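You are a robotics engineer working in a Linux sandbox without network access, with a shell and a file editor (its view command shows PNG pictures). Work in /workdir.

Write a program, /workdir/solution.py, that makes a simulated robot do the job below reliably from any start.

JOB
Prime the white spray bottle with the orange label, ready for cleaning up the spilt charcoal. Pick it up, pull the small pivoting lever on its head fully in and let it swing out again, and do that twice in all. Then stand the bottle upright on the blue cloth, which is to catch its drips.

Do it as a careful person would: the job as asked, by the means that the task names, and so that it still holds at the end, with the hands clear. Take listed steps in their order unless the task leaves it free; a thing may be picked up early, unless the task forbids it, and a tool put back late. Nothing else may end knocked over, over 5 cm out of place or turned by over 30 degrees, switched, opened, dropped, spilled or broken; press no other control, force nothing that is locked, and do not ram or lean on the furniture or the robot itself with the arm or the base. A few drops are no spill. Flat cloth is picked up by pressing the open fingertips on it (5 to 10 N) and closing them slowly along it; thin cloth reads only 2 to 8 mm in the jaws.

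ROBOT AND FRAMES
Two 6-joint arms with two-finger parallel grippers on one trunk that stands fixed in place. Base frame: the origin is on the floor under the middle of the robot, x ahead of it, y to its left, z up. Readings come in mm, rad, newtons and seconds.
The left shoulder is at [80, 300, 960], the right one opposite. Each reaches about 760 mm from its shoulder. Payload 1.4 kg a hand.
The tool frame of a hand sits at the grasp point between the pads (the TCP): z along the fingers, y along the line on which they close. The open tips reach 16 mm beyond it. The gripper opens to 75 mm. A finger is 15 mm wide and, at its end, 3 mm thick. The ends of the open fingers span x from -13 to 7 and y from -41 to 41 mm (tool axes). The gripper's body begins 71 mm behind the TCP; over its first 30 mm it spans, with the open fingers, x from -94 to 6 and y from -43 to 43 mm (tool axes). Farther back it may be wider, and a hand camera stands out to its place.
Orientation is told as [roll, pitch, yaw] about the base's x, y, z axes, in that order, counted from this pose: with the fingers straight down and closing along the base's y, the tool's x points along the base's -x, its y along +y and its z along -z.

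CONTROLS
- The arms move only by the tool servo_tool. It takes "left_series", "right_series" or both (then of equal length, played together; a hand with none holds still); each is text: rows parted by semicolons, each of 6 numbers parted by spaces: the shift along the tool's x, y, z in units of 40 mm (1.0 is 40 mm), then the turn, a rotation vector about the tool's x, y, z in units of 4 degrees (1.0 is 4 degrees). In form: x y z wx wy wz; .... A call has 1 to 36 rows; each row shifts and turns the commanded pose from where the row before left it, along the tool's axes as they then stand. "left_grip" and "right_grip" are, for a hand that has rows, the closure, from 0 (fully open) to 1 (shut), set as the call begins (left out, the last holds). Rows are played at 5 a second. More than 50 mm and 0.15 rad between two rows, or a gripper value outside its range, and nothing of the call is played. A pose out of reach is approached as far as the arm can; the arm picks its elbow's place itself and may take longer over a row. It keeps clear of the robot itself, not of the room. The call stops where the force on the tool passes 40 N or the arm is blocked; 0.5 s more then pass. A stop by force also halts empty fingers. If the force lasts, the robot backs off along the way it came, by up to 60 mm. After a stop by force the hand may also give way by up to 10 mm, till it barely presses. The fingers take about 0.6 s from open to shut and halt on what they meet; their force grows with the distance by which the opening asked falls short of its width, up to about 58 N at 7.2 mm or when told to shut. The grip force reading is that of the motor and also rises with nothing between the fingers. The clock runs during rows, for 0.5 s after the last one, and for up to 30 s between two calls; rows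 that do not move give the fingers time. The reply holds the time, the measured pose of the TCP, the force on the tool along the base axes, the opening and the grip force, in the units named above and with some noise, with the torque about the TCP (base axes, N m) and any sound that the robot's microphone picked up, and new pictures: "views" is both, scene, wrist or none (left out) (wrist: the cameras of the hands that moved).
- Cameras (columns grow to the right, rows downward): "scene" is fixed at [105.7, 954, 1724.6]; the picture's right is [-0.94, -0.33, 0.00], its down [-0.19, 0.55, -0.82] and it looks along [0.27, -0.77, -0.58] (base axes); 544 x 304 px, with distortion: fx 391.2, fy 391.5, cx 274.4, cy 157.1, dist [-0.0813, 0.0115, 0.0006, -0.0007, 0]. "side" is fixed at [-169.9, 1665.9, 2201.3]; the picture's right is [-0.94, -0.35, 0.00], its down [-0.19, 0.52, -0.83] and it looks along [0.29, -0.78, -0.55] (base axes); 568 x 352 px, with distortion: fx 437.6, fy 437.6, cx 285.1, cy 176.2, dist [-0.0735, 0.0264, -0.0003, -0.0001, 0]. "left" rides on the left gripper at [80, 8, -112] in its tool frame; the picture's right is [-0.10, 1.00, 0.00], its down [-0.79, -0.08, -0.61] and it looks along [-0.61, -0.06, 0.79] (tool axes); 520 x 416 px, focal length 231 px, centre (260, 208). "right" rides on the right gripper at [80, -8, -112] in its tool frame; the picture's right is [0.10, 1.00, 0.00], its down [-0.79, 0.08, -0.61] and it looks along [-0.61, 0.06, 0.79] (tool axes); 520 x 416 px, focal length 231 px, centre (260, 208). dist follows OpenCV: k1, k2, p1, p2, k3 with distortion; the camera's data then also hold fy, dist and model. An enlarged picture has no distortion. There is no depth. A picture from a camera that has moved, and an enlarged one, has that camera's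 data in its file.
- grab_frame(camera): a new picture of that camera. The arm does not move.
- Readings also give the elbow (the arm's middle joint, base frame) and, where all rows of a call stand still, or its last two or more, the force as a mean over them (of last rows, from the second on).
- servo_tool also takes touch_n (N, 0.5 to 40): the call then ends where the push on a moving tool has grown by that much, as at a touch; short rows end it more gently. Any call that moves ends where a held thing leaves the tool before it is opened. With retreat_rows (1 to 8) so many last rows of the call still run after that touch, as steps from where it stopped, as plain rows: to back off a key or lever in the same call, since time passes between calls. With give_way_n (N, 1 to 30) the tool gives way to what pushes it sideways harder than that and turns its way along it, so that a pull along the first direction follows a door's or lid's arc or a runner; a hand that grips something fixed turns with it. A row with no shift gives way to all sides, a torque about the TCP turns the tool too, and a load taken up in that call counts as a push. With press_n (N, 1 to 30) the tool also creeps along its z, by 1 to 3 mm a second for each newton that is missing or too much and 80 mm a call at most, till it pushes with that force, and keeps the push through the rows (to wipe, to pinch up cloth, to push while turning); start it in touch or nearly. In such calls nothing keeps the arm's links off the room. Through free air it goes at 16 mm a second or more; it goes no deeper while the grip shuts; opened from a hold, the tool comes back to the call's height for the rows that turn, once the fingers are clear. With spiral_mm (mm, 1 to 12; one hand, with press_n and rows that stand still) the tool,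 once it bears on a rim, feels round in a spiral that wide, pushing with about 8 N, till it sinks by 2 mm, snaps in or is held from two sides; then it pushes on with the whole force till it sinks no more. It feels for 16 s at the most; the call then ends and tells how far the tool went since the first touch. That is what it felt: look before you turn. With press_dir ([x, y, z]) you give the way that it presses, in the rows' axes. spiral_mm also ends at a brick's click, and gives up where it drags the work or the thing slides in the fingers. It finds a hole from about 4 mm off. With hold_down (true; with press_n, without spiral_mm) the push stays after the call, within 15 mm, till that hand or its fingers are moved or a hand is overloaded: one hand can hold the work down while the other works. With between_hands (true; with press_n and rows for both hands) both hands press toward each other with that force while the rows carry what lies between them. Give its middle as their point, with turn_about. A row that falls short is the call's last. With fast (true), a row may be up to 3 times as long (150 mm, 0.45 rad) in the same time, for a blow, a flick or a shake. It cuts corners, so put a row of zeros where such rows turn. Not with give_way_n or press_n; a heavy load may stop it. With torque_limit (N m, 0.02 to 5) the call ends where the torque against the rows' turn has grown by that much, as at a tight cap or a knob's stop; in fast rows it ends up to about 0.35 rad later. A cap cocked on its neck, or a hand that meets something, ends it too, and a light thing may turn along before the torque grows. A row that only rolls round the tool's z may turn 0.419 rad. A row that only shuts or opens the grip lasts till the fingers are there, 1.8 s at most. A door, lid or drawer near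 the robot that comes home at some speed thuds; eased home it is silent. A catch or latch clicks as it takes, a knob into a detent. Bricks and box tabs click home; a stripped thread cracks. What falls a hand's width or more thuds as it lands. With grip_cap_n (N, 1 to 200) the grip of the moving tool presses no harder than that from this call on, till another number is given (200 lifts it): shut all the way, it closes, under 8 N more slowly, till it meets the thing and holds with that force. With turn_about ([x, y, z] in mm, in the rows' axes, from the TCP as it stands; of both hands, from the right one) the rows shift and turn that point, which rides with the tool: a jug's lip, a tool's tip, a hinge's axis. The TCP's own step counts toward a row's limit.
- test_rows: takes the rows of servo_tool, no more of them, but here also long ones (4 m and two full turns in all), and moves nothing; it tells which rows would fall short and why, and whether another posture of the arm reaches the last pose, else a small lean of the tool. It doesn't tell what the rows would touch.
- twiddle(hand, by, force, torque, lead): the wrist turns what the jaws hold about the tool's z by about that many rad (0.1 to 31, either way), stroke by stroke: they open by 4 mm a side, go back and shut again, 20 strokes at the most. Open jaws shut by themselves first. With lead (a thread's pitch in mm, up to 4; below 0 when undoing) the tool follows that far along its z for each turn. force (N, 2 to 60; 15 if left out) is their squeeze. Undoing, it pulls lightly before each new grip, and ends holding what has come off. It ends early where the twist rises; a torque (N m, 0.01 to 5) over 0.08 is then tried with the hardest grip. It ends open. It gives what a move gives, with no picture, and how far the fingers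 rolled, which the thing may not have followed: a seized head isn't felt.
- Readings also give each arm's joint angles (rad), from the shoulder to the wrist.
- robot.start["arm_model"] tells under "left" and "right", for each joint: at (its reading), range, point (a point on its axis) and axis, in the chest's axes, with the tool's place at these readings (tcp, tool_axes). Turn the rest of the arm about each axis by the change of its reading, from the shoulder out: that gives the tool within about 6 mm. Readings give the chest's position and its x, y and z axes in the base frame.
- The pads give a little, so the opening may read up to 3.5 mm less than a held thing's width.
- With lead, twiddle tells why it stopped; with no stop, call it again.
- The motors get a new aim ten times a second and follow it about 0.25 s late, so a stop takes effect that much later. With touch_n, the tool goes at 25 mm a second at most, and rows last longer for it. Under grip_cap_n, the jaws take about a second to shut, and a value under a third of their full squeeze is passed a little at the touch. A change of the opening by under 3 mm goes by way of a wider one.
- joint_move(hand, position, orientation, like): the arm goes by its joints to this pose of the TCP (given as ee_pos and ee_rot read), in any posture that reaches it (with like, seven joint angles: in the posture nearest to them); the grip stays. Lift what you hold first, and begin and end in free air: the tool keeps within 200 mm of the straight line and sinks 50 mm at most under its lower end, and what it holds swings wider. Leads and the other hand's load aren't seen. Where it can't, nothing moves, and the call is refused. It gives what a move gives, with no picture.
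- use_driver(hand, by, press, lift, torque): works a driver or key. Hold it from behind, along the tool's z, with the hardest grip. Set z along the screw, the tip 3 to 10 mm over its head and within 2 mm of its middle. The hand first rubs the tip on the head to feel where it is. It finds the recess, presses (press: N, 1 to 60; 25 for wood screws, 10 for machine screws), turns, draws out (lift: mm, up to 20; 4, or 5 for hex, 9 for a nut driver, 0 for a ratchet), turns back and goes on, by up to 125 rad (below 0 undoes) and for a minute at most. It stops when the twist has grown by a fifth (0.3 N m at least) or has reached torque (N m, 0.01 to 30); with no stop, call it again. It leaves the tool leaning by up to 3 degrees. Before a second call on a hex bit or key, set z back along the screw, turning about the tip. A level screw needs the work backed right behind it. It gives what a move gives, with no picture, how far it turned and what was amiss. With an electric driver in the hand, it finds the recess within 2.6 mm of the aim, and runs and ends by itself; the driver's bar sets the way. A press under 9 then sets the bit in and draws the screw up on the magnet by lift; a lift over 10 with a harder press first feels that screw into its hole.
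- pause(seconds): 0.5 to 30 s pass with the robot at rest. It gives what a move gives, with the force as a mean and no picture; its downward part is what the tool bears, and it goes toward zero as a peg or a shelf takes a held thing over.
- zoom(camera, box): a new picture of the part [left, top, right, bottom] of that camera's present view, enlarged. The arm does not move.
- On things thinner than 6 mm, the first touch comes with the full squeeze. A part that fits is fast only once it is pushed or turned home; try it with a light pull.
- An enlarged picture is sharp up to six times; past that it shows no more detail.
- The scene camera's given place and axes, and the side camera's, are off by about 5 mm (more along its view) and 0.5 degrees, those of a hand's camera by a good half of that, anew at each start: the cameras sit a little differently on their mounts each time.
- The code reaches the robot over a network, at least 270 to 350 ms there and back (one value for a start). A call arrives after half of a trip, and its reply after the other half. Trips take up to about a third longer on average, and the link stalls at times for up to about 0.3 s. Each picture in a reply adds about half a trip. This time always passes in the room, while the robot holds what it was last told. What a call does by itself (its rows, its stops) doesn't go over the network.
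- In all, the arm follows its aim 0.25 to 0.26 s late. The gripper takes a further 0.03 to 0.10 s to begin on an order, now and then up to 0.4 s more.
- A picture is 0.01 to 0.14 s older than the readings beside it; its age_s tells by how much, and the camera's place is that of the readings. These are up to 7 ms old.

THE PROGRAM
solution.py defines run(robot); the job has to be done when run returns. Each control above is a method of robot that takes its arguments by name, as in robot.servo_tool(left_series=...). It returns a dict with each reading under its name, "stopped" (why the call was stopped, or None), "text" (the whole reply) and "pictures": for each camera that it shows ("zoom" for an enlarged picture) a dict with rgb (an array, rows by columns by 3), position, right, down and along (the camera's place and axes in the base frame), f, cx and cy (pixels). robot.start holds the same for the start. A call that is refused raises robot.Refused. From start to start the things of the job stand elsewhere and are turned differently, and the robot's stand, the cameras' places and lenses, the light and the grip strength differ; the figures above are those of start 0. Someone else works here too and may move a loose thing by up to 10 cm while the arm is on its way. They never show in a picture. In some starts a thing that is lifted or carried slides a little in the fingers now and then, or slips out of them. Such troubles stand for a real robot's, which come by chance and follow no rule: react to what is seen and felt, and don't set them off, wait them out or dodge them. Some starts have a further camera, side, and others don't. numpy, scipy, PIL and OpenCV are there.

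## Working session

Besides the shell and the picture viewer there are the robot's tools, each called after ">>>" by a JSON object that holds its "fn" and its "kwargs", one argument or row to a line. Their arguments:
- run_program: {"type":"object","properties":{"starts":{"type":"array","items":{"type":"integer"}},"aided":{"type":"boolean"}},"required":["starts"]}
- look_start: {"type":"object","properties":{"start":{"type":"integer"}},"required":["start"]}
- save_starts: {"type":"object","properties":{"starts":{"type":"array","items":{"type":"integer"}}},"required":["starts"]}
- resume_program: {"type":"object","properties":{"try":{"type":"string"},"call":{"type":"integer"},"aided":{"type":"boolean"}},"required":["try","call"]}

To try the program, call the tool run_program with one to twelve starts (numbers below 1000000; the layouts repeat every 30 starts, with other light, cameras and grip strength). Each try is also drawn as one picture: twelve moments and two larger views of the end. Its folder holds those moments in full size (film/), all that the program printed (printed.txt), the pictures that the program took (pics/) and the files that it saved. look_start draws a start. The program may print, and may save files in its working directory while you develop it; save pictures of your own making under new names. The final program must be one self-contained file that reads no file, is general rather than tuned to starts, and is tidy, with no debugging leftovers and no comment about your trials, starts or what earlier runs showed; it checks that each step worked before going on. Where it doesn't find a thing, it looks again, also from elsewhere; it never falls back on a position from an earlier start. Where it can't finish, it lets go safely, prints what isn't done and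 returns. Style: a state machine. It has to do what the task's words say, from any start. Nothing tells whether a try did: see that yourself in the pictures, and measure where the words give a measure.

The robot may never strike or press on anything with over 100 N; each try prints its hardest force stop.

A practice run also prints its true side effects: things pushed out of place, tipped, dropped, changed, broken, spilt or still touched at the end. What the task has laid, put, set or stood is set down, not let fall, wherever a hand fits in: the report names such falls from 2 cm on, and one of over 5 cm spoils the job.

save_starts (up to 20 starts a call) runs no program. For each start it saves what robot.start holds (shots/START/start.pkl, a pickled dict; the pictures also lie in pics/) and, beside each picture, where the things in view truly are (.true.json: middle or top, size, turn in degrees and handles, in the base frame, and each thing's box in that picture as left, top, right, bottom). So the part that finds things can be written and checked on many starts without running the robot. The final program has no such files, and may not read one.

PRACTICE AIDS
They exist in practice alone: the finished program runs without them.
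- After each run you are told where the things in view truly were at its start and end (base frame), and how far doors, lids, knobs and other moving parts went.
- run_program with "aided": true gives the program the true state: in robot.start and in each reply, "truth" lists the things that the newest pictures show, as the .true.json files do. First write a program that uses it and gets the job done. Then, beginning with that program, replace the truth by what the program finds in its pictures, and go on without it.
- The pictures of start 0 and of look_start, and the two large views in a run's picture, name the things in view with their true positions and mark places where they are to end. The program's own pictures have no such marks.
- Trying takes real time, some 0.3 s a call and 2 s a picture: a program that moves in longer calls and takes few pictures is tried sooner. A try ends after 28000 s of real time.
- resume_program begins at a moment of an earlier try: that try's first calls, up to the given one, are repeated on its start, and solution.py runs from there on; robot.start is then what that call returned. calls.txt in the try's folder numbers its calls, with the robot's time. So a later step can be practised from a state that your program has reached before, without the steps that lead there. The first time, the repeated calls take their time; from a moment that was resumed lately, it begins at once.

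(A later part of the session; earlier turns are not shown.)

```bash
cd /workdir && cat src/c_vis.py
```

```text
# ---------------------------------------------------------------- pictures

class Picture:
    """A camera's picture with its geometry, and maps (0 to 1) of what looks orange, white and blue."""

    def __init__(self, data):
        self.eye = np.array(data['position'], float)
        u, _, v = np.linalg.svd(np.array([data['right'], data['down'], data['along']], float))
        self.axes = u @ v
        self.focal = np.array([data['f'], data.get('fy', data['f'])], float)
        self.centre = np.array([data['cx'], data['cy']], float) - 0.5
        self.distortion = np.array(data.get('dist', [0, 0]), float)[:2]
        colour = cv2.GaussianBlur(np.asarray(data['rgb'], np.float32)[..., :3], (0, 0), 0.7)
        self.tone = 20 * np.sqrt(colour + 5)
        self.size = np.array(colour.shape[1::-1])
        r, g, b = np.moveaxis(colour, 2, 0)
        warmth = (r - b) / (r + b + 8)
        deep = ramp(warmth, 0.36, 0.56) * ramp((r - g) / (r + g + 8), 0.14, 0.24)
        glaring = ramp(warmth, 0.14, 0.24) * ramp((r - 2 * g + b) / (r + 8), 0.07, 0.14)
        self.orange = np.maximum(deep, glaring) * ramp(r, 12, 26) * ramp((g - b) / (g + 8), 0, 0.15)
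        self.white = ramp(np.abs(warmth), 0.22, 0.10) * ramp(g, 70, 150)
        self.blue = ramp(warmth, -0.08, -0.22) * ramp(b, 25, 45)

    def depth(self, points):
        return (points - self.eye) @ self.axes[2]

    def stretch(self, xy):
        r2 = np.minimum((xy ** 2).sum(-1, keepdims=True), 1.0)
        return 1 + self.distortion[0] * r2 + self.distortion[1] * r2 * r2

    def project(self, points):
        local = (points - self.eye) @ self.axes.T
        xy = local[..., :2] / np.maximum(local[..., 2:], 1.0)
        return self.centre + self.focal * xy * self.stretch(xy)

    def ray(self, pixels):
        xy = seen = (np.asarray(pixels, float) - self.centre) / self.focal
        for _ in range(4):
            xy = seen / self.stretch(xy)
        return np.concatenate([xy, np.ones_like(xy[..., :1])], -1) @ self.axes

    def at_height(self, pixels, z):
        ray = self.ray(pixels)
        return self.eye + ray * (z - self.eye[2]) / np.where(np.abs(ray[..., 2:]) < 1e-3, 1e-3, ray[..., 2:])

    def inside(self, pixels, border=0):
        return np.all((pixels >= border) & (pixels <= self.size - 1 - border), -1)


def ramp(values, zero, one):
    return np.clip((values - zero) / (one - zero), 0, 1)


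def sample(image, pixels):
    pixels = pixels.astype(np.float32)
    return cv2.remap(image, pixels[..., 0], pixels[..., 1], cv2.INTER_LINEAR, borderMode=cv2.BORDER_REPLICATE)


# The outline that an open finger shows its hand's camera (tool axes), and the points to test on each stretch of it.
FINGER_OUTLINE = np.array([[4.8, 63.0, -51.9], [4.8, 45.6, -9.9], [4.8, 40.8, 17.0],
                           [3.2, 37.5, 15.0], [-8.0, 37.5, 12.8], [-38.6, 37.5, -31.7]])
FINGER_TESTS = (12, 12, 1, 5, 14)


def camera_offset(picture, tool):
    """How far a hand's camera sits from its given place (tool axes), judged by where it shows the dark open fingers."""
    points, normals = [], []
    for side in (1, -1):
        corners = apply(tool, FINGER_OUTLINE * [1, side, 1])
        for a, b, count in zip(corners, corners[1:], FINGER_TESTS):
            right, down = picture.project(b) - picture.project(a)
            points += [a + (k + 0.5) / count * (b - a) for k in range(count)]
            normals += [side * np.array([-down, right]) / math.hypot(right, down)] * count
    light, best = picture.tone.max(2), np.zeros(3)
    for step, width in ((1.0, 2.0), (0.25, 1.0)):
        shifts = best + step * np.array(list(product(range(-8, 9), repeat=3))) * [1, 1, 2] @ picture.axes
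        pixels, out = picture.project(np.array(points) - shifts[:, None]), width * np.array(normals)
        scores = np.tanh((sample(light, pixels + out) - sample(light, pixels - out)) / 40).mean(1)
        best = shifts[scores.argmax()]
    return best @ tool[:3, :3] if scores.max() > 0.4 else np.zeros(3)


def within_work_area(place):
    return 300 < place[0] < 920 and -520 < place[1] < 420


class Cloth:
    """As much of the cloth as was seen: a convex outline on the counter."""

    def __init__(self, points):
        self.outline = cv2.convexHull(points)
        middle, sides, _ = cv2.minAreaRect(self.outline)
        self.middle, self.near_edge = np.array(middle), float(points[:, 0].min())
        self.plausible = min(sides) > 130 and max(sides) < 400

    def depths(self, bottle):
        """How far inside the outline the rim of a standing bottle's foot lies, point by point."""
        foot = apply(bottle, ring(*SECTIONS[0])[::4])
        return [cv2.pointPolygonTest(self.outline, (float(x), float(y)), True) for x, y, _ in foot]

    def room(self, bottle):
        return min(self.depths(bottle))

    def overlap(self, bottle):
        return max(self.depths(bottle))


def find_cloth(pictures):
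    """The blue patch on the counter, from all these pictures together."""
    patches = []
    for picture in pictures:
        mask = (picture.blue > 0.5).astype(np.uint8)
        for contour in cv2.findContours(mask, cv2.RETR_EXTERNAL, cv2.CHAIN_APPROX_SIMPLE)[0]:
            points = picture.at_height(contour[:, 0], COUNTER + 5)
            patch = points[:, :2].astype(np.float32)
            if (3000 < cv2.contourArea(patch) < 150000 and within_work_area(points.mean(0))
                    and picture.depth(points).min() > 0):
                patches.append(patch)
    cloth = Cloth(np.vstack(patches)) if patches else None
    return cloth if cloth and cloth.plausible else None


# ---------------------------------------------------------------- the bottle's shape, matched to pictures

BACKGROUND, WHITE, ORANGE, LABEL = range(4)
HALF_THICKNESS = 29.2
COLLAR_PLACE = np.array([0.0, 0.0, 218.0])
LABEL_PLACE = np.array([0.0, 0.0, 55.0])
Part = namedtuple('Part', 'colour points')


def ring(z, half_width, half_thickness, squareness=2.0):
    angles = np.linspace(0, 2 * math.pi, 32, endpoint=False)
    circle = np.c_[np.cos(angles), np.sin(angles)]
    return np.c_[np.sign(circle) * np.abs(circle) ** (2 / squareness) * [half_width, half_thickness], np.full(32, z)]


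def turned(colour, low, high):
    return Part(colour, np.vstack([ring(*low), ring(*high)]))


def slab(colour, half_thickness, outline):
    return Part(colour, np.array([(x, y, z) for x, z in outline for y in (-half_thickness, half_thickness)], float))


SECTIONS = [(0, 48, 25, 2.5), (6, 52.5, 27.1, 2.5), (55, 52.7, HALF_THICKNESS, 2.5), (100, 52.7, HALF_THICKNESS, 2.5),
            (115, 48.9, 27.5, 2.5), (130, 41.5, 24.5, 2.5), (150, 30.4, 20.8, 2.25), (172, 18.4, 16.5),
            (186, 13.4, 13.4), (209.4, 13.7, 13.7)]
BODY = [turned(LABEL if low[0] < 100 else WHITE, low, high) for low, high in zip(SECTIONS, SECTIONS[1:])]
COLLAR = [turned(ORANGE, (209.4, 16.2, 16.2), (226.8, 16.2, 16.2)), turned(ORANGE, (226.8, 10.6, 10.6), (239.8, 10.6, 10.6))]
HEAD = slab(WHITE, 11.1, [(43.6, 270.1), (-23.2, 267), (-31.6, 259), (-37, 239.8), (12, 239.8), (43.6, 250.3)])
TAIL = slab(WHITE, 11.1, [(-37, 239.8), (-39.2, 232.1), (-32.9, 227), (-16, 239.8)])
NOZZLE = slab(ORANGE, 7.1, [(43.6, 252.7), (57.6, 252.7), (57.6, 267.5), (43.6, 267.5)])
LEVER = [slab(ORANGE, 5.9, [(30.9, 246.1), (39.3, 248.9), (46.5, 221.9), (39.5, 221.9)]),
         slab(ORANGE, 5.9, [(39.5, 221.9), (46.5, 221.9), (43.7, 202), (38.2, 202)])]
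BOTTLE_BALLS = np.array([[x, 0, z, 38] for x in (-24, 24) for z in (20, 65, 110)]
                        + [[0, 0, 155, 32], [0, 0, 200, 24], [-18, 0, 248, 28], [34, 0, 252, 26], [40, 0, 215, 18]], float)


def far_to_near(eye):
    """The bottle's convex parts in the order in which they hide each other from this place in its frame."""
    def stacked(parts):
        return sorted(parts, key=lambda part: -abs(part.points[:, 2].mean() - eye[2]))
    column = stacked(BODY[-1:] + COLLAR)
    if abs(eye[0]) < 17:
        middle = LEVER + [TAIL] + column
    else:
        middle = [TAIL] + column + LEVER if eye[0] > 0 else LEVER + column + [TAIL]
    top = [HEAD, NOZZLE] if eye[0] > 44 else [NOZZLE, HEAD]
    low = stacked(BODY[:-1])
    if eye[2] > 244:
        return low + middle + top
    return top + low + middle if eye[2] > 186 else top + middle + low


Outline = namedtuple('Outline', 'colour points pixels depths')


def outlines(picture, pose):
    found = []
    for part in far_to_near(apply(inv(pose), picture.eye)):
        world = apply(pose, part.points)
        depths = picture.depth(world)
        if depths.min() > 12:
            pixels = picture.project(world)
            hull = cv2.convexHull(pixels.astype(np.float32), clockwise=False, returnPoints=False)[:, 0]
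            found.append(Outline(part.colour, part.points[hull], pixels[hull], depths[hull]))
    return found


def paint(lines, values, size, origin=0, scale=1.0):
    canvas = np.zeros(size[::-1], np.uint8)
    for line, value in zip(lines, values):
        corners = np.round(np.clip((line.pixels - origin) * scale, -3e4, 3e4) * 16).astype(np.int32)
        cv2.fillConvexPoly(canvas, corners, int(value), shift=4)
    return canvas


def slide(picture, pose, window):
    """Shift the bottle across the view, by up to window, to where its colours fit best: (score, pose)."""
    lines = outlines(picture, pose)
    collar = apply(pose, COLLAR_PLACE)
    if not lines or picture.depth(collar) < 30:
        return -1.0, pose
    per_mm = picture.focal[0] / picture.depth(collar)
    scale = min(1.0, 0.5 / per_mm)
    pixels, middle = np.vstack([line.pixels for line in lines]), picture.project(collar)
    low = np.maximum(pixels.min(0), middle - 230 * per_mm) - 8 * per_mm
    high = np.minimum(pixels.max(0), middle + 230 * per_mm) + 8 * per_mm
    size, play = np.maximum(np.ceil((high - low) * scale).astype(int), 1), int(window * per_mm * scale) + 1
    template = paint(lines, [line.colour for line in lines], size, low, scale)
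    orange, white = template == ORANGE, template == WHITE
    if orange.sum() < 3 or white.sum() < 3:
        return -1.0, pose

    def near(mask, distance):
        width = 2 * max(1, round(distance * per_mm * scale)) + 1
        return cv2.dilate(mask.astype(np.uint8), np.ones((width, width), np.uint8)) > 0

    def correlate(image, kernel):
        warp = np.c_[np.eye(2) / scale, low - play / scale]
        crop = cv2.warpAffine(image, warp, tuple(size + 2 * play), flags=cv2.INTER_LINEAR | cv2.WARP_INVERSE_MAP)
        return cv2.matchTemplate(crop, kernel.astype(np.float32), cv2.TM_CCORR)

    round_orange = near(orange, 8) & ~orange & (template != LABEL)
    round_white = near(white, 6) & (template == BACKGROUND)
    scores = (correlate(picture.orange, (1.0 * orange - round_orange) / orange.sum())
              + 0.5 * correlate(picture.white, white / white.sum() - round_white / max(round_white.sum(), 1)))
    _, score, _, at = cv2.minMaxLoc(scores)
    ray = picture.ray(middle + (np.array(at) - play) / scale)
    return score, frame(picture.eye + ray * picture.depth(collar) - collar) @ pose


def visible_edges(picture, pose, spacing=3.0):
    """Points on the bottle's visible edges, their normals in the picture, and the side that is orange."""
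    lines = outlines(picture, pose)
    owners = paint(lines, range(1, len(lines) + 1), picture.size)
    colours = np.array([BACKGROUND] + [line.colour for line in lines])
    found = [np.zeros((0, 6))]
    for number, line in enumerate(lines, 1):
        steps = np.roll(line.pixels, -1, 0) - line.pixels
        lengths = norm(steps, axis=1) + 1e-9
        ends = np.r_[0, np.cumsum(lengths)]
        run = np.arange(spacing / 2, min(ends[-1], 6000), spacing)
        edge = np.searchsorted(ends, run) - 1
        share = ((run - ends[edge]) / lengths[edge])[:, None]
        pixels, normals = line.pixels[edge] + share * steps[edge], steps[edge, ::-1] * [1, -1] / lengths[edge, None]
        keep = picture.inside(pixels, 4)
        edge, share, pixels, normals = edge[keep], share[keep], pixels[keep], normals[keep]
        inner, outer = (owners[tuple(np.round(pixels + out * normals).astype(int).T[::-1])] for out in (-1.5, 2.0))
        beyond = colours[outer]
        keep = ((inner == number) & (outer < number) & (beyond != line.colour) & (beyond != LABEL)
                & ((line.colour != LABEL) | (beyond == BACKGROUND)))
        first, second = line.depths[edge, None], np.roll(line.depths, -1)[edge, None]
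        share = share * first / (share * first + (1 - share) * second)
        points = line.points[edge] + share * (np.roll(line.points, -1, 0) - line.points)[edge]
        found.append(np.c_[points, normals, float(line.colour == ORANGE) - (beyond == ORANGE)][keep])
    found = np.vstack(found)
    return found[:, :3], found[:, 3:5], found[:, 5]


def nearest_edges(picture, pixels, normals, orange_side, reach):
    """Along each normal, the offset and strength of the likeliest edge within reach pixels."""
    offsets = np.arange(-reach - 2, reach + 2.01, 0.5)
    across = pixels[:, None] + offsets[None, :, None] * normals[:, None]
    tone, orange = sample(picture.tone, across), sample(picture.orange, across)
    step, light, side = norm(tone[:, 5:-3] - tone[:, 3:-5], axis=2), tone.max(2), orange_side[:, None]
    plausible = np.where(side != 0, ramp(side * (orange[:, :-8] - orange[:, 8:]), 0, 0.67),
                         ramp(light[:, :-8], 105, 140) * ramp(light[:, 8:], 85, 125))
    peak = np.zeros_like(step, bool)
    peak[:, 1:-1] = (step[:, 1:-1] >= step[:, :-2]) & (step[:, 1:-1] > step[:, 2:])
    strength, offsets = peak * plausible * step / (step + 10), offsets[4:-4]
    best = np.clip(np.argmax(strength * np.exp(-0.5 * (offsets / reach) ** 2), 1), 1, len(offsets) - 2)
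    each = np.arange(len(best))
    before, at, after = (step[each, best + k] for k in (-1, 0, 1))
    fraction = np.clip((before - after) / np.minimum(before - 2 * at + after, -1e-6), -1, 1)
    return offsets[best] + 0.25 * fraction, strength[each, best]


Sighting = namedtuple('Sighting', 'support pose')


def refine(picture, guess, doubt, reaches=(8, 8, 6, 4, 3, 2, 2)):
    """Fit the bottle's edges to the picture's. doubt is the guess's spread: three shifts, three turns.

    The support is the share of the edges that were found, with the orange ones counting double.
    """
    pose, stiffness = guess, 1 / np.array(doubt, float) ** 2
    for reach in reaches:
        points, normals, side = visible_edges(picture, pose)
        if len(points) < 20:
            return Sighting(0.0, guess)
        pixels = picture.project(apply(pose, points))
        offsets, strength = nearest_edges(picture, pixels, normals, side, reach)
        goals = pixels + offsets[:, None] * normals
        for _ in range(3):
            collar, world = apply(pose, COLLAR_PLACE), apply(pose, points)
            pixels = picture.project(world)
            misses = ((goals - pixels) * normals).sum(1)
            slopes = np.stack([((picture.project(world + step) - pixels) * normals).sum(1) * 100
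                               for step in np.eye(3) / 100], 1)
            slopes = np.c_[slopes, np.cross(world - collar, slopes)]
            weights = strength ** 2 * np.where(side != 0, 1.0, 0.5) / (1 + (misses / (0.35 * reach)) ** 2)
            drift = np.r_[apply(guess, COLLAR_PLACE) - collar, rotvec(guess[:3, :3] @ pose[:3, :3].T)]
            change = np.linalg.solve(slopes.T @ (slopes * weights[:, None]) + np.diag(stiffness),
                                     slopes.T @ (weights * misses) + stiffness * drift)
            pose = frame(collar + change[:3], rot(change[3:])) @ frame(-collar) @ pose
    hit = (np.abs(misses) < 1.3) & (strength > 0.25)
    orange, white = (hit[kind].sum() / max(kind.sum(), 15) for kind in (side != 0, side == 0))
    return Sighting((2 * orange + white) / 3, pose)


def track(picture, guess, window, doubt, yaws=(0,)):
    """The best fit near a guess: up to window across the view, a little along it, turned by these yaws."""
    collar = apply(guess, COLLAR_PLACE)
    along = (collar - picture.eye) * min(0.1, window / norm(collar - picture.eye))
    fits = []
    for yaw in yaws:
        tries = [slide(picture, frame(collar + k * along, rz(yaw)) @ frame(-collar) @ guess, window) for k in (-1, 0, 1)]
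        tries.sort(key=lambda tried: -tried[0])
        fits += [refine(picture, pose, doubt) for _, pose in tries[:2]]
    return max(fits, key=lambda seen: seen.support - 0.3 * apart(seen.pose, guess)[1])


# How the bottle can rest on the counter: its axes, and the height of its foot's middle.
STANDING = [(np.eye(3), 0.0)]
LYING = [(rx(face * math.pi / 2), HALF_THICKNESS) for face in (1, -1)]


def is_upright(pose):
    return pose[2, 2] > math.cos(25 * DEG)


def search(picture, stances):
    """Look for the bottle resting on the counter wherever the picture shows orange."""
    _, _, stats, spots = cv2.connectedComponentsWithStats((picture.orange > 0.4).astype(np.uint8))
    spots = spots[1:][np.argsort(-stats[1:, cv2.CC_STAT_AREA])]
    tries = []
    for (axes, height), anchor in product(stances, (COLLAR_PLACE, LABEL_PLACE)):
        places = []
        for place in picture.at_height(spots, COUNTER + height + (axes @ anchor)[2]):
            if (within_work_area(place) and picture.depth(place) > 50 and len(places) < 5
                    and all(norm(place - other) > 40 for other in places)):
                places.append(place)
        for place, yaw in product(places, np.arange(0, 360, 20) * DEG):
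            score, pose = slide(picture, frame(place, rz(yaw) @ axes) @ frame(-anchor), 50)
            collar = apply(pose, COLLAR_PLACE)
            rested = picture.at_height(picture.project(collar), collar[2] + COUNTER + height - pose[2, 3])
            tries.append((score, frame(rested - collar) @ pose))
    tries.sort(key=lambda tried: -tried[0])
    fits = [refine(picture, pose, (30, 30, 8, 0.02, 0.02, 0.3), (4, 3, 3, 2, 2)) for _, pose in tries[:8]]
    return max(fits, key=lambda seen: seen.support, default=Sighting(0.0, None))
```

```bash
cd /workdir && cat src/d_plan.py src/e_arm.py
```

```text
# ---------------------------------------------------------------- planning

# An arm counts as blocked if a call ends with the tool 0.3 rad off its command. So the bottle is held at
# rest only where the sag leaves room for the joints' friction; on the way it may be more.
MOST_SAG_AT_REST = 13 * DEG
CARRY_HEIGHT = 45.0
PUMP_HEIGHT = 62.0
STANDOFF = 120.0
MAST_BALLS = np.array([[-40 + 18 * k, 0, 950 + 100 * k, 75] for k in range(8)], float)


def home(side):
    return frame((320, 310 * side, 1150), pointing(0, 10 * DEG))


def aside(side):
    return frame((250, 470 * side, 1150), pointing(35 * DEG * side, 10 * DEG))


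def backed(pose, distance):
    """The tool's pose drawn back along its fingers."""
    return pose @ frame((0, 0, -distance))


def raised(pose, height):
    return frame(height * UP) @ pose


def at_height(pose, z):
    return raised(pose, z - pose[2, 3])


def head_grip(from_nozzle, skew):
    """The tool's pose in the bottle's frame with the head between the fingers, which lie along it but for skew."""
    pivot, tcp = (14, 2) if from_nozzle else (-5, 5)
    return frame((pivot, 0, 251), rz(skew)) @ frame((tcp - pivot, 0, 0), pointing(math.pi * from_nozzle, 6 * DEG))


def lever_grip(face):
    """The tool's pose in the bottle's frame for pinching lever and collar, coming at this face (1 or -1).

    The fingers slope up, so that their broad backs pass under the head and under the other hand.
    """
    return frame((16.5, 3 * face, 204), pointing(-face * math.pi / 2, -23 * DEG))


def ease(side, poses):
    """The least joint margin over these tool poses."""
    return min(margin(inverse(side, pose)) for pose in poses)


def can_bear(side, pose, least_margin=0.12):
    q = inverse(side, pose)
    return margin(q) > least_margin and margin(q - sag(side, q)[0]) > least_margin - 0.06


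def can_carry(side, start, end):
    return all(can_bear(side, blend(start, end, share), 0.07) for share in np.linspace(0.125, 1, 8))


def turned_about(pose, place, yaw):
    """The pose moved level to this place (x, y) and turned about the vertical to this yaw."""
    return frame((*place, pose[2, 3]), rz(yaw - heading(pose[:, 2])) @ pose[:3, :3])


def carry_options(hand, places, yaws=np.arange(-100, 101, 10) * DEG):
    return [turned_about(hand, place, yaw) for place, yaw in product(places, yaws)]


def grid(low, high, step):
    return [np.array(place) for place in product(*(np.arange(a, b + 1, step) for a, b in zip(low, high)))]


def effort(start, end):
    distance, angle = apart(start, end)
    return distance + 100 * angle


def plan_placing(side, hand, in_hand, cloth, from_here=True):
    """The carrying pose over the cloth, as near its middle as the arm can bear the bottle."""
    places = [place for place in grid(cloth.middle - 60, cloth.middle + 60, 12) if norm(place - cloth.middle) < 56]
    options = carry_options(hand, places)
    options.sort(key=lambda pose: 8 * norm(pose[:2, 3] - cloth.middle) + 100 * apart(hand, pose)[1])
    for pose in options:
        low = raised(pose, -CARRY_HEIGHT)
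        if (can_bear(side, pose) and cloth.room(pose @ in_hand) > 25 and ease(side, (low, backed(low, STANDOFF))) > 0.08
                and (not from_here or can_carry(side, hand, pose))):
            return pose
    return None


def plan_pick(bottle, cloth, pumped):
    """The hand and grip with which to take the standing bottle, best one that can also set it on the cloth."""
    options = []
    for name, side in SIDES.items():
        grips = []
        for from_nozzle, skew in product((False, True), np.arange(-40, 41, 5) * DEG):
            grip = head_grip(from_nozzle, skew)
            hand = bottle @ grip
            slack = ease(side, (hand, backed(hand, STANDOFF), raised(hand, 8)))
            if slack > 0.08:
                grips.append((abs(skew) / DEG + 100 * max(0.0, 0.3 - slack), from_nozzle, skew))
        if grips:
            cost, from_nozzle, skew = min(grips)
            straight = head_grip(from_nozzle, 0)
            places = plan_placing(side, raised(bottle @ straight, CARRY_HEIGHT), inv(straight), cloth, from_here=False) is not None
            options.append((cost + (0 if places else 100 if pumped else 20), name, from_nozzle, skew))
    return min(options)[1:] if options else None


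def plan_lift_off(side, hand):
    """The pose to which to raise the bottle: straight up, or drawn in and turned as the arm's reach requires."""
    inward = (mount(side) - hand[:3, 3])[:2]
    places = [hand[:2, 3] + distance * inward / norm(inward) for distance in range(0, 81, 10)]
    options = carry_options(raised(hand, CARRY_HEIGHT), places, heading(hand[:, 2]) + np.arange(-30, 31, 5) * DEG)
    options.sort(key=lambda pose: effort(hand, pose))
    return next((pose for pose in options if can_bear(side, pose, 0.1)), None)


def clear_counter(cloth):
    """Places on the counter, between the bottle's side of it and the cloth's middle."""
    return grid((cloth.near_edge + 5, cloth.middle[1] - 260), (cloth.middle[0] + 40, cloth.middle[1]), 20)


def brink(pose, cloth):
    """A cost for having the bottle near the counter's front edge or the sink."""
    return 4 * max(0.0, cloth.near_edge + 60 - pose[0, 3]) + 2 * max(0.0, -80 - pose[1, 3])


def lever_line(bottle, face, distance):
    """The pinching hand's pose at this distance on its level way in."""
    return bottle @ frame((0, face * distance, 0)) @ lever_grip(face)


def plan_holding(side, hand, in_hand, cloth, to_pump):
    """A pose on the way to the cloth at which to hold the bottle, and the face at which the other hand can pump."""
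    options = []
    for pose in carry_options(raised(hand, to_pump * (PUMP_HEIGHT - CARRY_HEIGHT)), clear_counter(cloth)):
        if can_bear(side, pose, 0.15) and sag(side, inverse(side, pose))[1] < MOST_SAG_AT_REST:
            way = effort(hand, pose) + norm(pose[:2, 3] - cloth.middle) + brink(pose, cloth)
            for face in (1, -1):
                slack = ease(-side, [lever_line(pose @ in_hand, face, distance) for distance in (0, STANDOFF)])
                if slack > 0.08 or not to_pump:
                    options.append((way + to_pump * 1500 * max(0.0, 0.3 - slack), face, pose))
    options.sort(key=lambda option: option[0])
    for _, face, pose in options:
        links = balls(side, inverse(side, pose))[:-len(HAND_BALLS)]
        other = balls(-side, inverse(-side, lever_line(pose @ in_hand, face, 0)))
        if (gap(links, other) > 20 or not to_pump) and can_carry(side, hand, pose):
            return pose, face
    return None


def plan_handover(side, hand, in_hand, cloth):
    """A carrying pose from which to set the bottle down where the other hand can take it."""
    options = []
    for pose in carry_options(hand, clear_counter(cloth)):
        low = raised(pose, -CARRY_HEIGHT)
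        bottle = low @ in_hand
        astride = cloth.room(bottle) < 15 and cloth.overlap(bottle) > -15
        if not astride and can_bear(side, pose) and ease(side, (low, backed(low, STANDOFF))) > 0.08:
            for from_nozzle in (False, True):
                other = bottle @ head_grip(from_nozzle, 0)
                slack = ease(-side, (other, backed(other, STANDOFF), raised(other, CARRY_HEIGHT)))
                if slack > 0.15:
                    options.append((effort(hand, pose) + brink(pose, cloth) + 1500 * max(0.0, 0.4 - slack), pose))
    options.sort(key=lambda option: option[0])
    return next((pose for _, pose in options if can_carry(side, hand, pose)), None)


def clearance(side, q, obstacles):
    """How far the arm stays from these balls, the counter, the things at its back and the cupboard over it."""
    own = balls(side, q)
    x, z, radius = own[:, 0], own[:, 2], own[:, 3]
    over_counter = np.maximum(z - COUNTER, 300 - x) - radius
    over_things = np.maximum(z - COUNTER - 100, 680 - x) - radius
    under_cupboard = np.maximum(COUNTER + 500 - z, 600 - x) - radius
    return min(gap(own, obstacles), over_counter.min(), over_things.min(), under_cupboard.min())


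def plan_route(side, start, end, obstacles):
    """Joint angles at the corners of a free way from start to end."""
    needed = min(25.0, clearance(side, start, obstacles) - 3, clearance(side, end, obstacles) - 3)

    def free(a, b):
        steps = int(np.abs(b - a).max() / 0.05) + 2
        return all(clearance(side, q, obstacles) > needed for q in np.linspace(a, b, steps)[1:])

    if free(start, end):
        return [start, end]
    rest = inverse(side, home(side))
    draws = np.random.default_rng(0).normal(0, 0.4, (300, 6))
    corners = [rest] + [q for q in np.vstack([(start + end) / 2 + draws[:150], rest + draws[150:]]) if margin(q) > 0.1]
    corners.sort(key=lambda q: norm(q - start) + norm(q - end))
    corners = [q for q in corners if clearance(side, q, obstacles) > needed]
    first = [q for q in corners if free(start, q)]
    for q in first:
        if free(q, end):
            return [start, q, end]
    last = [q for q in corners if free(end, q)]
    return next(([start, a, b, end] for a, b in product(first[:15], last[:15]) if free(a, b)), None)


# ---------------------------------------------------------------- moving the arms

MOST_ROWS = 36


class Setback(Exception):
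    """A step did not work; the job goes on from a fresh look."""


class Rig:
    """The robot with its latest readings."""

    def __init__(self, robot):
        self.robot, self.readings = robot, robot.start
        self.arms = {name: Arm(self, name) for name in SIDES}

    def servo(self, **arguments):
        try:
            self.readings = self.robot.servo_tool(**arguments)
        except self.robot.Refused as refusal:
            raise Setback(f'a move was refused ({refusal})')
        if self.readings['stopped']:
            # After a stop the robot commands both arms to where they are, so neither bears a load any more.
            for arm in self.arms.values():
                arm.aim = arm.pose
                arm.anchor()
            raise Setback(self.readings['stopped'])

    def picture(self, camera):
        picture = Picture(self.robot.grab_frame(camera=camera)['pictures'][camera])
        if camera in self.arms:
            picture.eye += self.arms[camera].pose[:3, :3] @ self.arms[camera].camera_offset
        return picture

    def close_up(self, camera, view, place, radius):
        """An enlarged picture of what lies within radius of this place, as far as it is in the view."""
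        half = radius * view.focal[0] / view.depth(place)
        middle = view.project(place)
        box = np.r_[np.maximum(middle - half, 0), np.minimum(middle + half, view.size)]
        return Picture(self.robot.zoom(camera=camera, box=[int(v) for v in box])['pictures']['zoom'])


class Arm:
    """One arm. Its joints are soft, so its aim, the pose that it is told to take, lies beyond where it is to get.

    An empty hand's joints trail by their friction: leads holds how far, for each joint going down and going up.
    A hand that holds the bottle at a goal also sags, by the share of the weight that it bears, its load.
    """

    def __init__(self, rig, name):
        self.rig, self.name, self.side = rig, name, SIDES[name]
        self.camera_offset = camera_offset(Picture(rig.readings['pictures'][name]), self.pose)
        self.aim, self.goal, self.load, self.leads = self.pose, None, 0.0, None
        self.anchor()

    @property
    def pose(self):
        roll, pitch, yaw = self.rig.readings[self.name + '_ee_rot']
        return frame(self.rig.readings[self.name + '_ee_pos'], rz(yaw) @ ry(pitch) @ rx(roll) @ FINGERS_DOWN)

    @property
    def joints(self):
        return inverse(self.side, self.pose)

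    @property
    def opening(self):
        return self.rig.readings[self.name + '_opening']

    @property
    def lead(self):
        return inverse(self.side, self.aim) - self.joints

    def anchor(self):
        """Reckon the aim afresh from where the arm stands, bearing nothing."""
        self.aim = forward(self.side, self.joints + np.clip(self.lead, -FRICTION, FRICTION))[0]
        self.goal, self.load, self.leads = None, 0.0, np.array([-FRICTION, FRICTION])

    def play(self, poses):
        """Aim at these poses in turn, one row for each."""
        steps = [inv(a) @ b for a, b in zip([self.aim] + poses, poses)]
        rows = [' '.join(f'{v:.5f}' for v in np.r_[step[:3, 3] / 40, rotvec(step[:3, :3]) / (4 * DEG)]) for step in steps]
        self.aim = poses[-1]
        for first in range(0, len(rows), MOST_ROWS):
            self.rig.servo(**{self.name + '_series': '; '.join(rows[first:first + MOST_ROWS])})

    def set_opening(self, opening):
        self.rig.servo(**{self.name + '_series': '; '.join(['0 0 0 0 0 0'] * 4), self.name + '_grip': 1 - opening / 75})

    def line(self, target, step=15.0):
        """Move the empty hand straight to the target, each joint led by as much as it last trailed going that way."""
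        wanted, lead = inverse(self.side, target), self.lead
        change = wanted - self.joints
        moving = np.flatnonzero(np.abs(change) > 0.1 * DEG)
        ways = (change[moving] > 0).astype(int)
        lead[moving] = self.leads[ways, moving]
        end = forward(self.side, wanted + lead)[0]
        distance, angle = apart(self.aim, end)
        count = int(max(distance / step, angle / 0.08)) + 1
        self.play([blend(self.aim, end, share) for share in np.linspace(0, 1, count + 1)[1:]])
        self.leads[ways, moving] = self.lead[moving]

    def travel(self, target, obstacles):
        """Move the empty hand to the target by its joints, round the obstacles."""
        self.anchor()
        route = plan_route(self.side, inverse(self.side, self.aim), inverse(self.side, target), obstacles)
        if route is None:
            raise Setback(f'no free way for the {self.name} arm')
        poses = []
        for start, end in zip(route, route[1:]):
            fine = [forward(self.side, q)[0] for q in np.linspace(start, end, 41)]
            distance, angle = np.max([apart(a, b) for a, b in zip(fine, fine[1:])], 0) * 40
            count = int(max(distance / 40, angle / 0.13, np.abs(end - start).max() / 0.13)) + 1
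            poses += [forward(self.side, q)[0] for q in np.linspace(start, end, count + 1)[1:]]
            poses.append(poses[-1])
        self.play(poses)
        self.anchor()

    def bear(self, *legs):
        """Move the holding hand in one call. Each leg is (goal, share of the weight borne there, mm a row)."""
        ends = [(self.goal, self.load)] + [leg[:2] for leg in legs]
        lengths = np.array([(effort(a, b) + 50 * abs(now - then)) / leg[2]
                            for (a, then), (b, now), leg in zip(ends, ends[1:], legs)])
        counts = (lengths * min(1.0, (MOST_ROWS - len(legs)) / max(lengths.sum(), 1.0))).astype(int) + 1
        poses = []
        for (a, then), (b, now), count in zip(ends, ends[1:], counts):
            for share in np.linspace(0, 1, count + 1)[1:]:
                q = inverse(self.side, blend(a, b, share))
                poses.append(forward(self.side, q - (then + share * (now - then)) * sag(self.side, q)[0])[0])
        self.goal, self.load = ends[-1]
        self.play(poses)
```

```bash
cd /workdir && cat src/f_job.py
```

```text
# ---------------------------------------------------------------- the job

STROKES = 2
MOST_ROUNDS = 12
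GOOD_SUPPORT = 0.45
HEAD_OPENING = (17, 29)
LEVER_IN_OPENING = (37, 57)
PUSHED = 12.0
FIRST_DOUBT = (20, 20, 20, 0.08, 0.08, 0.15)
NEXT_DOUBT = (8, 8, 8, 0.025, 0.025, 0.025)


class State(Enum):
    READY = auto()
    SURVEY = auto()
    PICK = auto()
    LIFT = auto()
    PUMP = auto()
    DELIVER = auto()
    RECOVER = auto()
    END = auto()


class Job:
    def __init__(self, robot):
        self.rig = Rig(robot)
        self.cameras = [name for name in ('scene', 'side') if name in robot.start['pictures']]
        self.bottle = self.cloth = None
        self.holder = self.in_hand = self.rest_height = self.pinch_face = None
        self.near_bottle = set()
        self.strokes = self.rounds = 0
        self.stood_on_cloth = self.done = False

    def run(self):
        state, failed_recoveries = State.READY, 0
        while state is not State.END:
            try:
                state = getattr(self, state.name.lower())()
            except Setback as setback:
                print(f'{state.name}: {setback}')
                failed_recoveries = failed_recoveries + 1 if state is State.RECOVER else 0
                state = State.RECOVER if failed_recoveries < 4 else State.END
        if self.strokes < STROKES:
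            print(f'Not done: the lever was pulled {self.strokes} of {STROKES} times.')
        print('Done: the bottle is primed and stands on the cloth.' if self.done
              else 'Not done: the bottle was not stood on the cloth.')

    # ------------------------------------------------------------ states

    def ready(self):
        """Bring both hands up from beside the counter, to where they hide little of it."""
        pictures = [Picture(self.rig.readings['pictures'][camera]) for camera in self.cameras]
        seen = max((search(picture, STANDING) for picture in pictures), key=lambda seen: seen.support)
        self.bottle = seen.pose if seen.support > GOOD_SUPPORT else None
        for arm in self.rig.arms.values():
            pose = arm.pose
            arm.line(frame((-20, 30 * arm.side, max(0.0, 1030 - pose[2, 3]))) @ pose, 30)
            arm.travel(home(arm.side), self.obstacles(arm))
        return State.SURVEY

    def survey(self):
        """Find bottle and cloth, and decide what is left to do."""
        self.rounds += 1
        if self.rounds > MOST_ROUNDS:
            return State.END
        if not (self.look_from_afar() or self.look_with_hands()):
            raise Setback('the bottle or the cloth was not found')
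        if not is_upright(self.bottle):
            raise Setback('the bottle is lying')
        self.done = self.stood_on_cloth and self.cloth.room(self.bottle) > 10
        self.stood_on_cloth = False
        return State.END if self.done else State.PICK

    def pick(self):
        """Close the fingers on the bottle's head."""
        plan = plan_pick(self.bottle, self.cloth, self.strokes == STROKES)
        if plan is None:
            raise Setback('the bottle is out of reach')
        name, from_nozzle, skew = plan
        arm, grip = self.rig.arms[name], head_grip(from_nozzle, skew)
        self.make_room(self.other(arm), balls(arm.side, inverse(arm.side, self.bottle @ grip)))
        stops = [backed(self.bottle @ grip, STANDOFF + more) for more in (60, 40, 20, 0)]
        arm.travel(next(stop for stop in stops if ease(arm.side, [stop]) > 0.08), self.obstacles(arm))
        self.steer_in(arm, lambda distance: backed(self.bottle @ grip, distance))
        arm.set_opening(0)
        if not HEAD_OPENING[0] < arm.opening < HEAD_OPENING[1]:
            raise Setback(f'the fingers closed to {arm.opening:.0f} mm, which is not the head')
        self.holder, self.in_hand = arm, inv(head_grip(from_nozzle, 0))
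        arm.goal = arm.pose
        self.rest_height = arm.goal[2, 3]
        return State.LIFT

    def lift(self):
        """Take up the weight, raise the bottle and hold it where the other hand can work the lever."""
        arm, to_pump = self.holder, self.strokes < STROKES
        up = plan_lift_off(arm.side, arm.goal)
        plan = None if up is None else plan_holding(arm.side, up, self.in_hand, self.cloth, to_pump)
        if plan is None:
            raise Setback('there is no place to hold the bottle')
        pose, self.pinch_face = plan
        arm.bear((arm.goal, 1.0, 10), (up, 1.0, 7), (pose, 1.0, 12))
        self.check_hold()
        if arm.pose[2, 3] < self.rest_height + CARRY_HEIGHT / 2:
            raise Setback('the bottle did not come off the counter')
        return State.PUMP if to_pump else State.DELIVER

    def pump(self):
        """Pinch lever and collar together and let go, until that has been done twice."""
        arm, face = self.other(self.holder), self.pinch_face
        arm.travel(lever_line(self.bottle, face, STANDOFF), self.obstacles(arm))
        self.steer_in(arm, lambda distance: lever_line(self.bottle, face, distance))
        while self.strokes < STROKES:
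            try:
                arm.set_opening(0)
            finally:
                closed = arm.opening
                self.strokes += LEVER_IN_OPENING[0] < closed < LEVER_IN_OPENING[1]
            arm.set_opening(75)
            self.check_grip()
            if not LEVER_IN_OPENING[0] < closed < LEVER_IN_OPENING[1]:
                raise Setback(f'the fingers closed to {closed:.0f} mm, which is not the lever pulled in')
        self.back_off(arm)
        self.send_home(arm)
        return State.DELIVER

    def deliver(self):
        """Stand the bottle on the cloth, or else where the other hand can take it there."""
        arm = self.holder
        self.check_hold()
        self.cloth = find_cloth([self.rig.picture(camera) for camera in self.cameras]) or self.cloth
        hand = at_height(arm.goal, self.rest_height + CARRY_HEIGHT)
        over_cloth = plan_placing(arm.side, hand, self.in_hand, self.cloth)
        pose = over_cloth if over_cloth is not None else plan_handover(arm.side, hand, self.in_hand, self.cloth)
        if pose is None:
            raise Setback('the cloth is out of reach')
        self.set_down(pose)
        self.release()
        self.stood_on_cloth = over_cloth is not None
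        self.back_off(arm)
        self.send_home(arm)
        return State.SURVEY

    def recover(self):
        """Get both hands free and clear of the bottle, leaving it standing if it is still held."""
        holder = self.holder
        holding = holder is not None and holder.opening > HEAD_OPENING[0]
        for arm in [arm for arm in self.near_bottle if arm is not holder]:
            arm.set_opening(75)
            if holder is not None and (not holding or holder.goal is None):
                # The bottle has come down, perhaps with its head on these fingers: they follow it first.
                arm.line(raised(arm.pose, -PUMP_HEIGHT), 8)
            self.back_off(arm)
        if holder is not None:
            if holding and holder.goal is not None:
                self.set_down(holder.goal)
            self.release()
            self.back_off(holder)
        for arm in self.rig.arms.values():
            self.send_home(arm)
        return State.SURVEY

    # ------------------------------------------------------------ looking

    def look_from_afar(self):
        """Find bottle and cloth with the fixed cameras."""
        views = {camera: self.rig.picture(camera) for camera in self.cameras}
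        self.cloth = find_cloth(views.values()) or self.cloth
        for stances in (STANDING, LYING):
            rough = [(search(view, stances), camera) for camera, view in views.items()]
            for seen, camera in sorted(rough, key=lambda found: -found[0].support):
                if seen.support > 0.25:
                    picture = self.rig.close_up(camera, views[camera], apply(seen.pose, (0, 0, 135)), 180)
                    seen = search(picture, stances)
                    if seen.support > 0.6:
                        self.bottle = seen.pose
                        return self.cloth is not None
        self.bottle = None
        return False

    def look_with_hands(self):
        """Look for what is missing with the hands' cameras, from several sides."""
        for name, yaw in product(('right', 'left'), (-35, 0, 35)):
            arm = self.rig.arms[name]
            arm.travel(frame((310, 290 * arm.side, 1130), pointing((yaw - 20 * arm.side) * DEG, 45 * DEG)),
                       self.obstacles(arm))
            picture = self.rig.picture(name)
            self.cloth = self.cloth or find_cloth([picture])
            if self.bottle is None:
                seen = search(picture, STANDING + LYING)
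                self.bottle = seen.pose if seen.support > 0.55 else None
            if self.bottle is not None and self.cloth is not None:
                return True
        return False

    def sight(self, arm, window, doubt, yaws=(0,), trust=1.0):
        """Correct the bottle's pose by this hand's camera. Tells how far its collar was from where it was thought."""
        seen = track(self.rig.picture(arm.name), self.bottle, window, doubt, yaws)
        shift = norm(apply(seen.pose, COLLAR_PLACE) - apply(self.bottle, COLLAR_PLACE))
        if seen.support < 0.3 or shift > 1.25 * window:
            raise Setback(f'the {arm.name} camera does not show the bottle where it was')
        self.bottle = blend(self.bottle, seen.pose, trust)
        return shift

    def check_grip(self):
        if self.holder is not None and self.holder.opening < HEAD_OPENING[0]:
            raise Setback('the bottle slipped out of the fingers')

    def check_hold(self):
        """See how the bottle sits in the fingers now."""
        arm = self.holder
        self.check_grip()
        self.bottle = arm.pose @ self.in_hand
        self.sight(arm, 20, (6, 6, 6, 0.03, 0.03, 0.03))
        self.in_hand = inv(arm.pose) @ self.bottle
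        if inv(self.in_hand)[2, 3] > 266:
            raise Setback('the bottle has slid to the end of the grip')

    # ------------------------------------------------------------ moving

    def other(self, arm):
        return next(other for other in self.rig.arms.values() if other is not arm)

    def obstacles(self, arm):
        other = self.other(arm)
        found = [MAST_BALLS, balls(other.side, other.joints)]
        if self.bottle is not None:
            found.append(np.c_[apply(self.bottle, BOTTLE_BALLS[:, :3]), BOTTLE_BALLS[:, 3]])
        return np.vstack(found)

    def send(self, arm, pose):
        if effort(arm.pose, pose) > 40:
            arm.travel(pose, self.obstacles(arm))
            self.check_grip()

    def send_home(self, arm):
        self.send(arm, home(arm.side))

    def make_room(self, arm, needed):
        """Keep this arm well away from these balls."""
        crowded = gap(balls(arm.side, inverse(arm.side, home(arm.side))), needed) < 90
        self.send(arm, aside(arm.side) if crowded else home(arm.side))

    def steer_in(self, arm, target):
        """Bring the open hand to target(0) by stages; target gives its pose for the distance that is left."""
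        self.sight(arm, 60, FIRST_DOUBT, (0, -0.3, 0.3))
        self.steer_to(arm, target, STANDOFF, 25)
        for _ in range(3):
            if all(self.steer_to(arm, target, *stage) for stage in ((65, 8), (35, 3.5), (0, 3))):
                return
        raise Setback(f'the {arm.name} hand did not get to the bottle')

    def steer_to(self, arm, target, distance, tolerance):
        """Correct the hand by its camera until it stands at this stage. Tells whether it does."""
        for _ in range(4):
            self.check_grip()
            goal = target(distance)
            miss, angle = apart(arm.pose, goal)
            if miss < tolerance and angle < (1.5 + tolerance / 4) * DEG:
                return True
            if margin(inverse(arm.side, goal)) < -0.03:
                raise Setback(f'the {arm.name} hand does not reach the bottle from here')
            if distance < STANDOFF:
                self.near_bottle.add(arm)
            arm.line(goal)
            shift = self.sight(arm, 25, NEXT_DOUBT, trust=1.0 if distance else 0.6)
            if not distance and shift > PUSHED:
                return False
        return apart(arm.pose, target(distance))[0] < 2 * tolerance

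    def set_down(self, above):
        """Carry the bottle to this pose, lower it and hand its weight back, until the arm pushes neither way."""
        arm = self.holder
        down = at_height(above, self.rest_height - 3)
        arm.bear((above, arm.load, 12), (down, arm.load, 6), (down, 0.0, 9))
        for _ in range(3):
            if apart(arm.pose, arm.goal)[0] > 4:
                arm.bear((arm.pose, 0.0, 6))
        self.check_grip()
        self.bottle = arm.pose @ self.in_hand

    def release(self):
        arm = self.holder
        arm.set_opening(75)
        arm.anchor()
        self.holder = None

    def back_off(self, arm):
        """Draw the open hand back level, as far as the arm allows."""
        pose = arm.pose
        away = -rz(heading(pose[:, 2]))[:, 0]
        ways = [frame(distance * away) @ pose for distance in np.arange(STANDOFF, 0, -10)]
        arm.line(next((way for way in ways if ease(arm.side, [way]) > 0.03), ways[-1]))
        self.near_bottle.discard(arm)


def run(robot):
    Job(robot).run()
```

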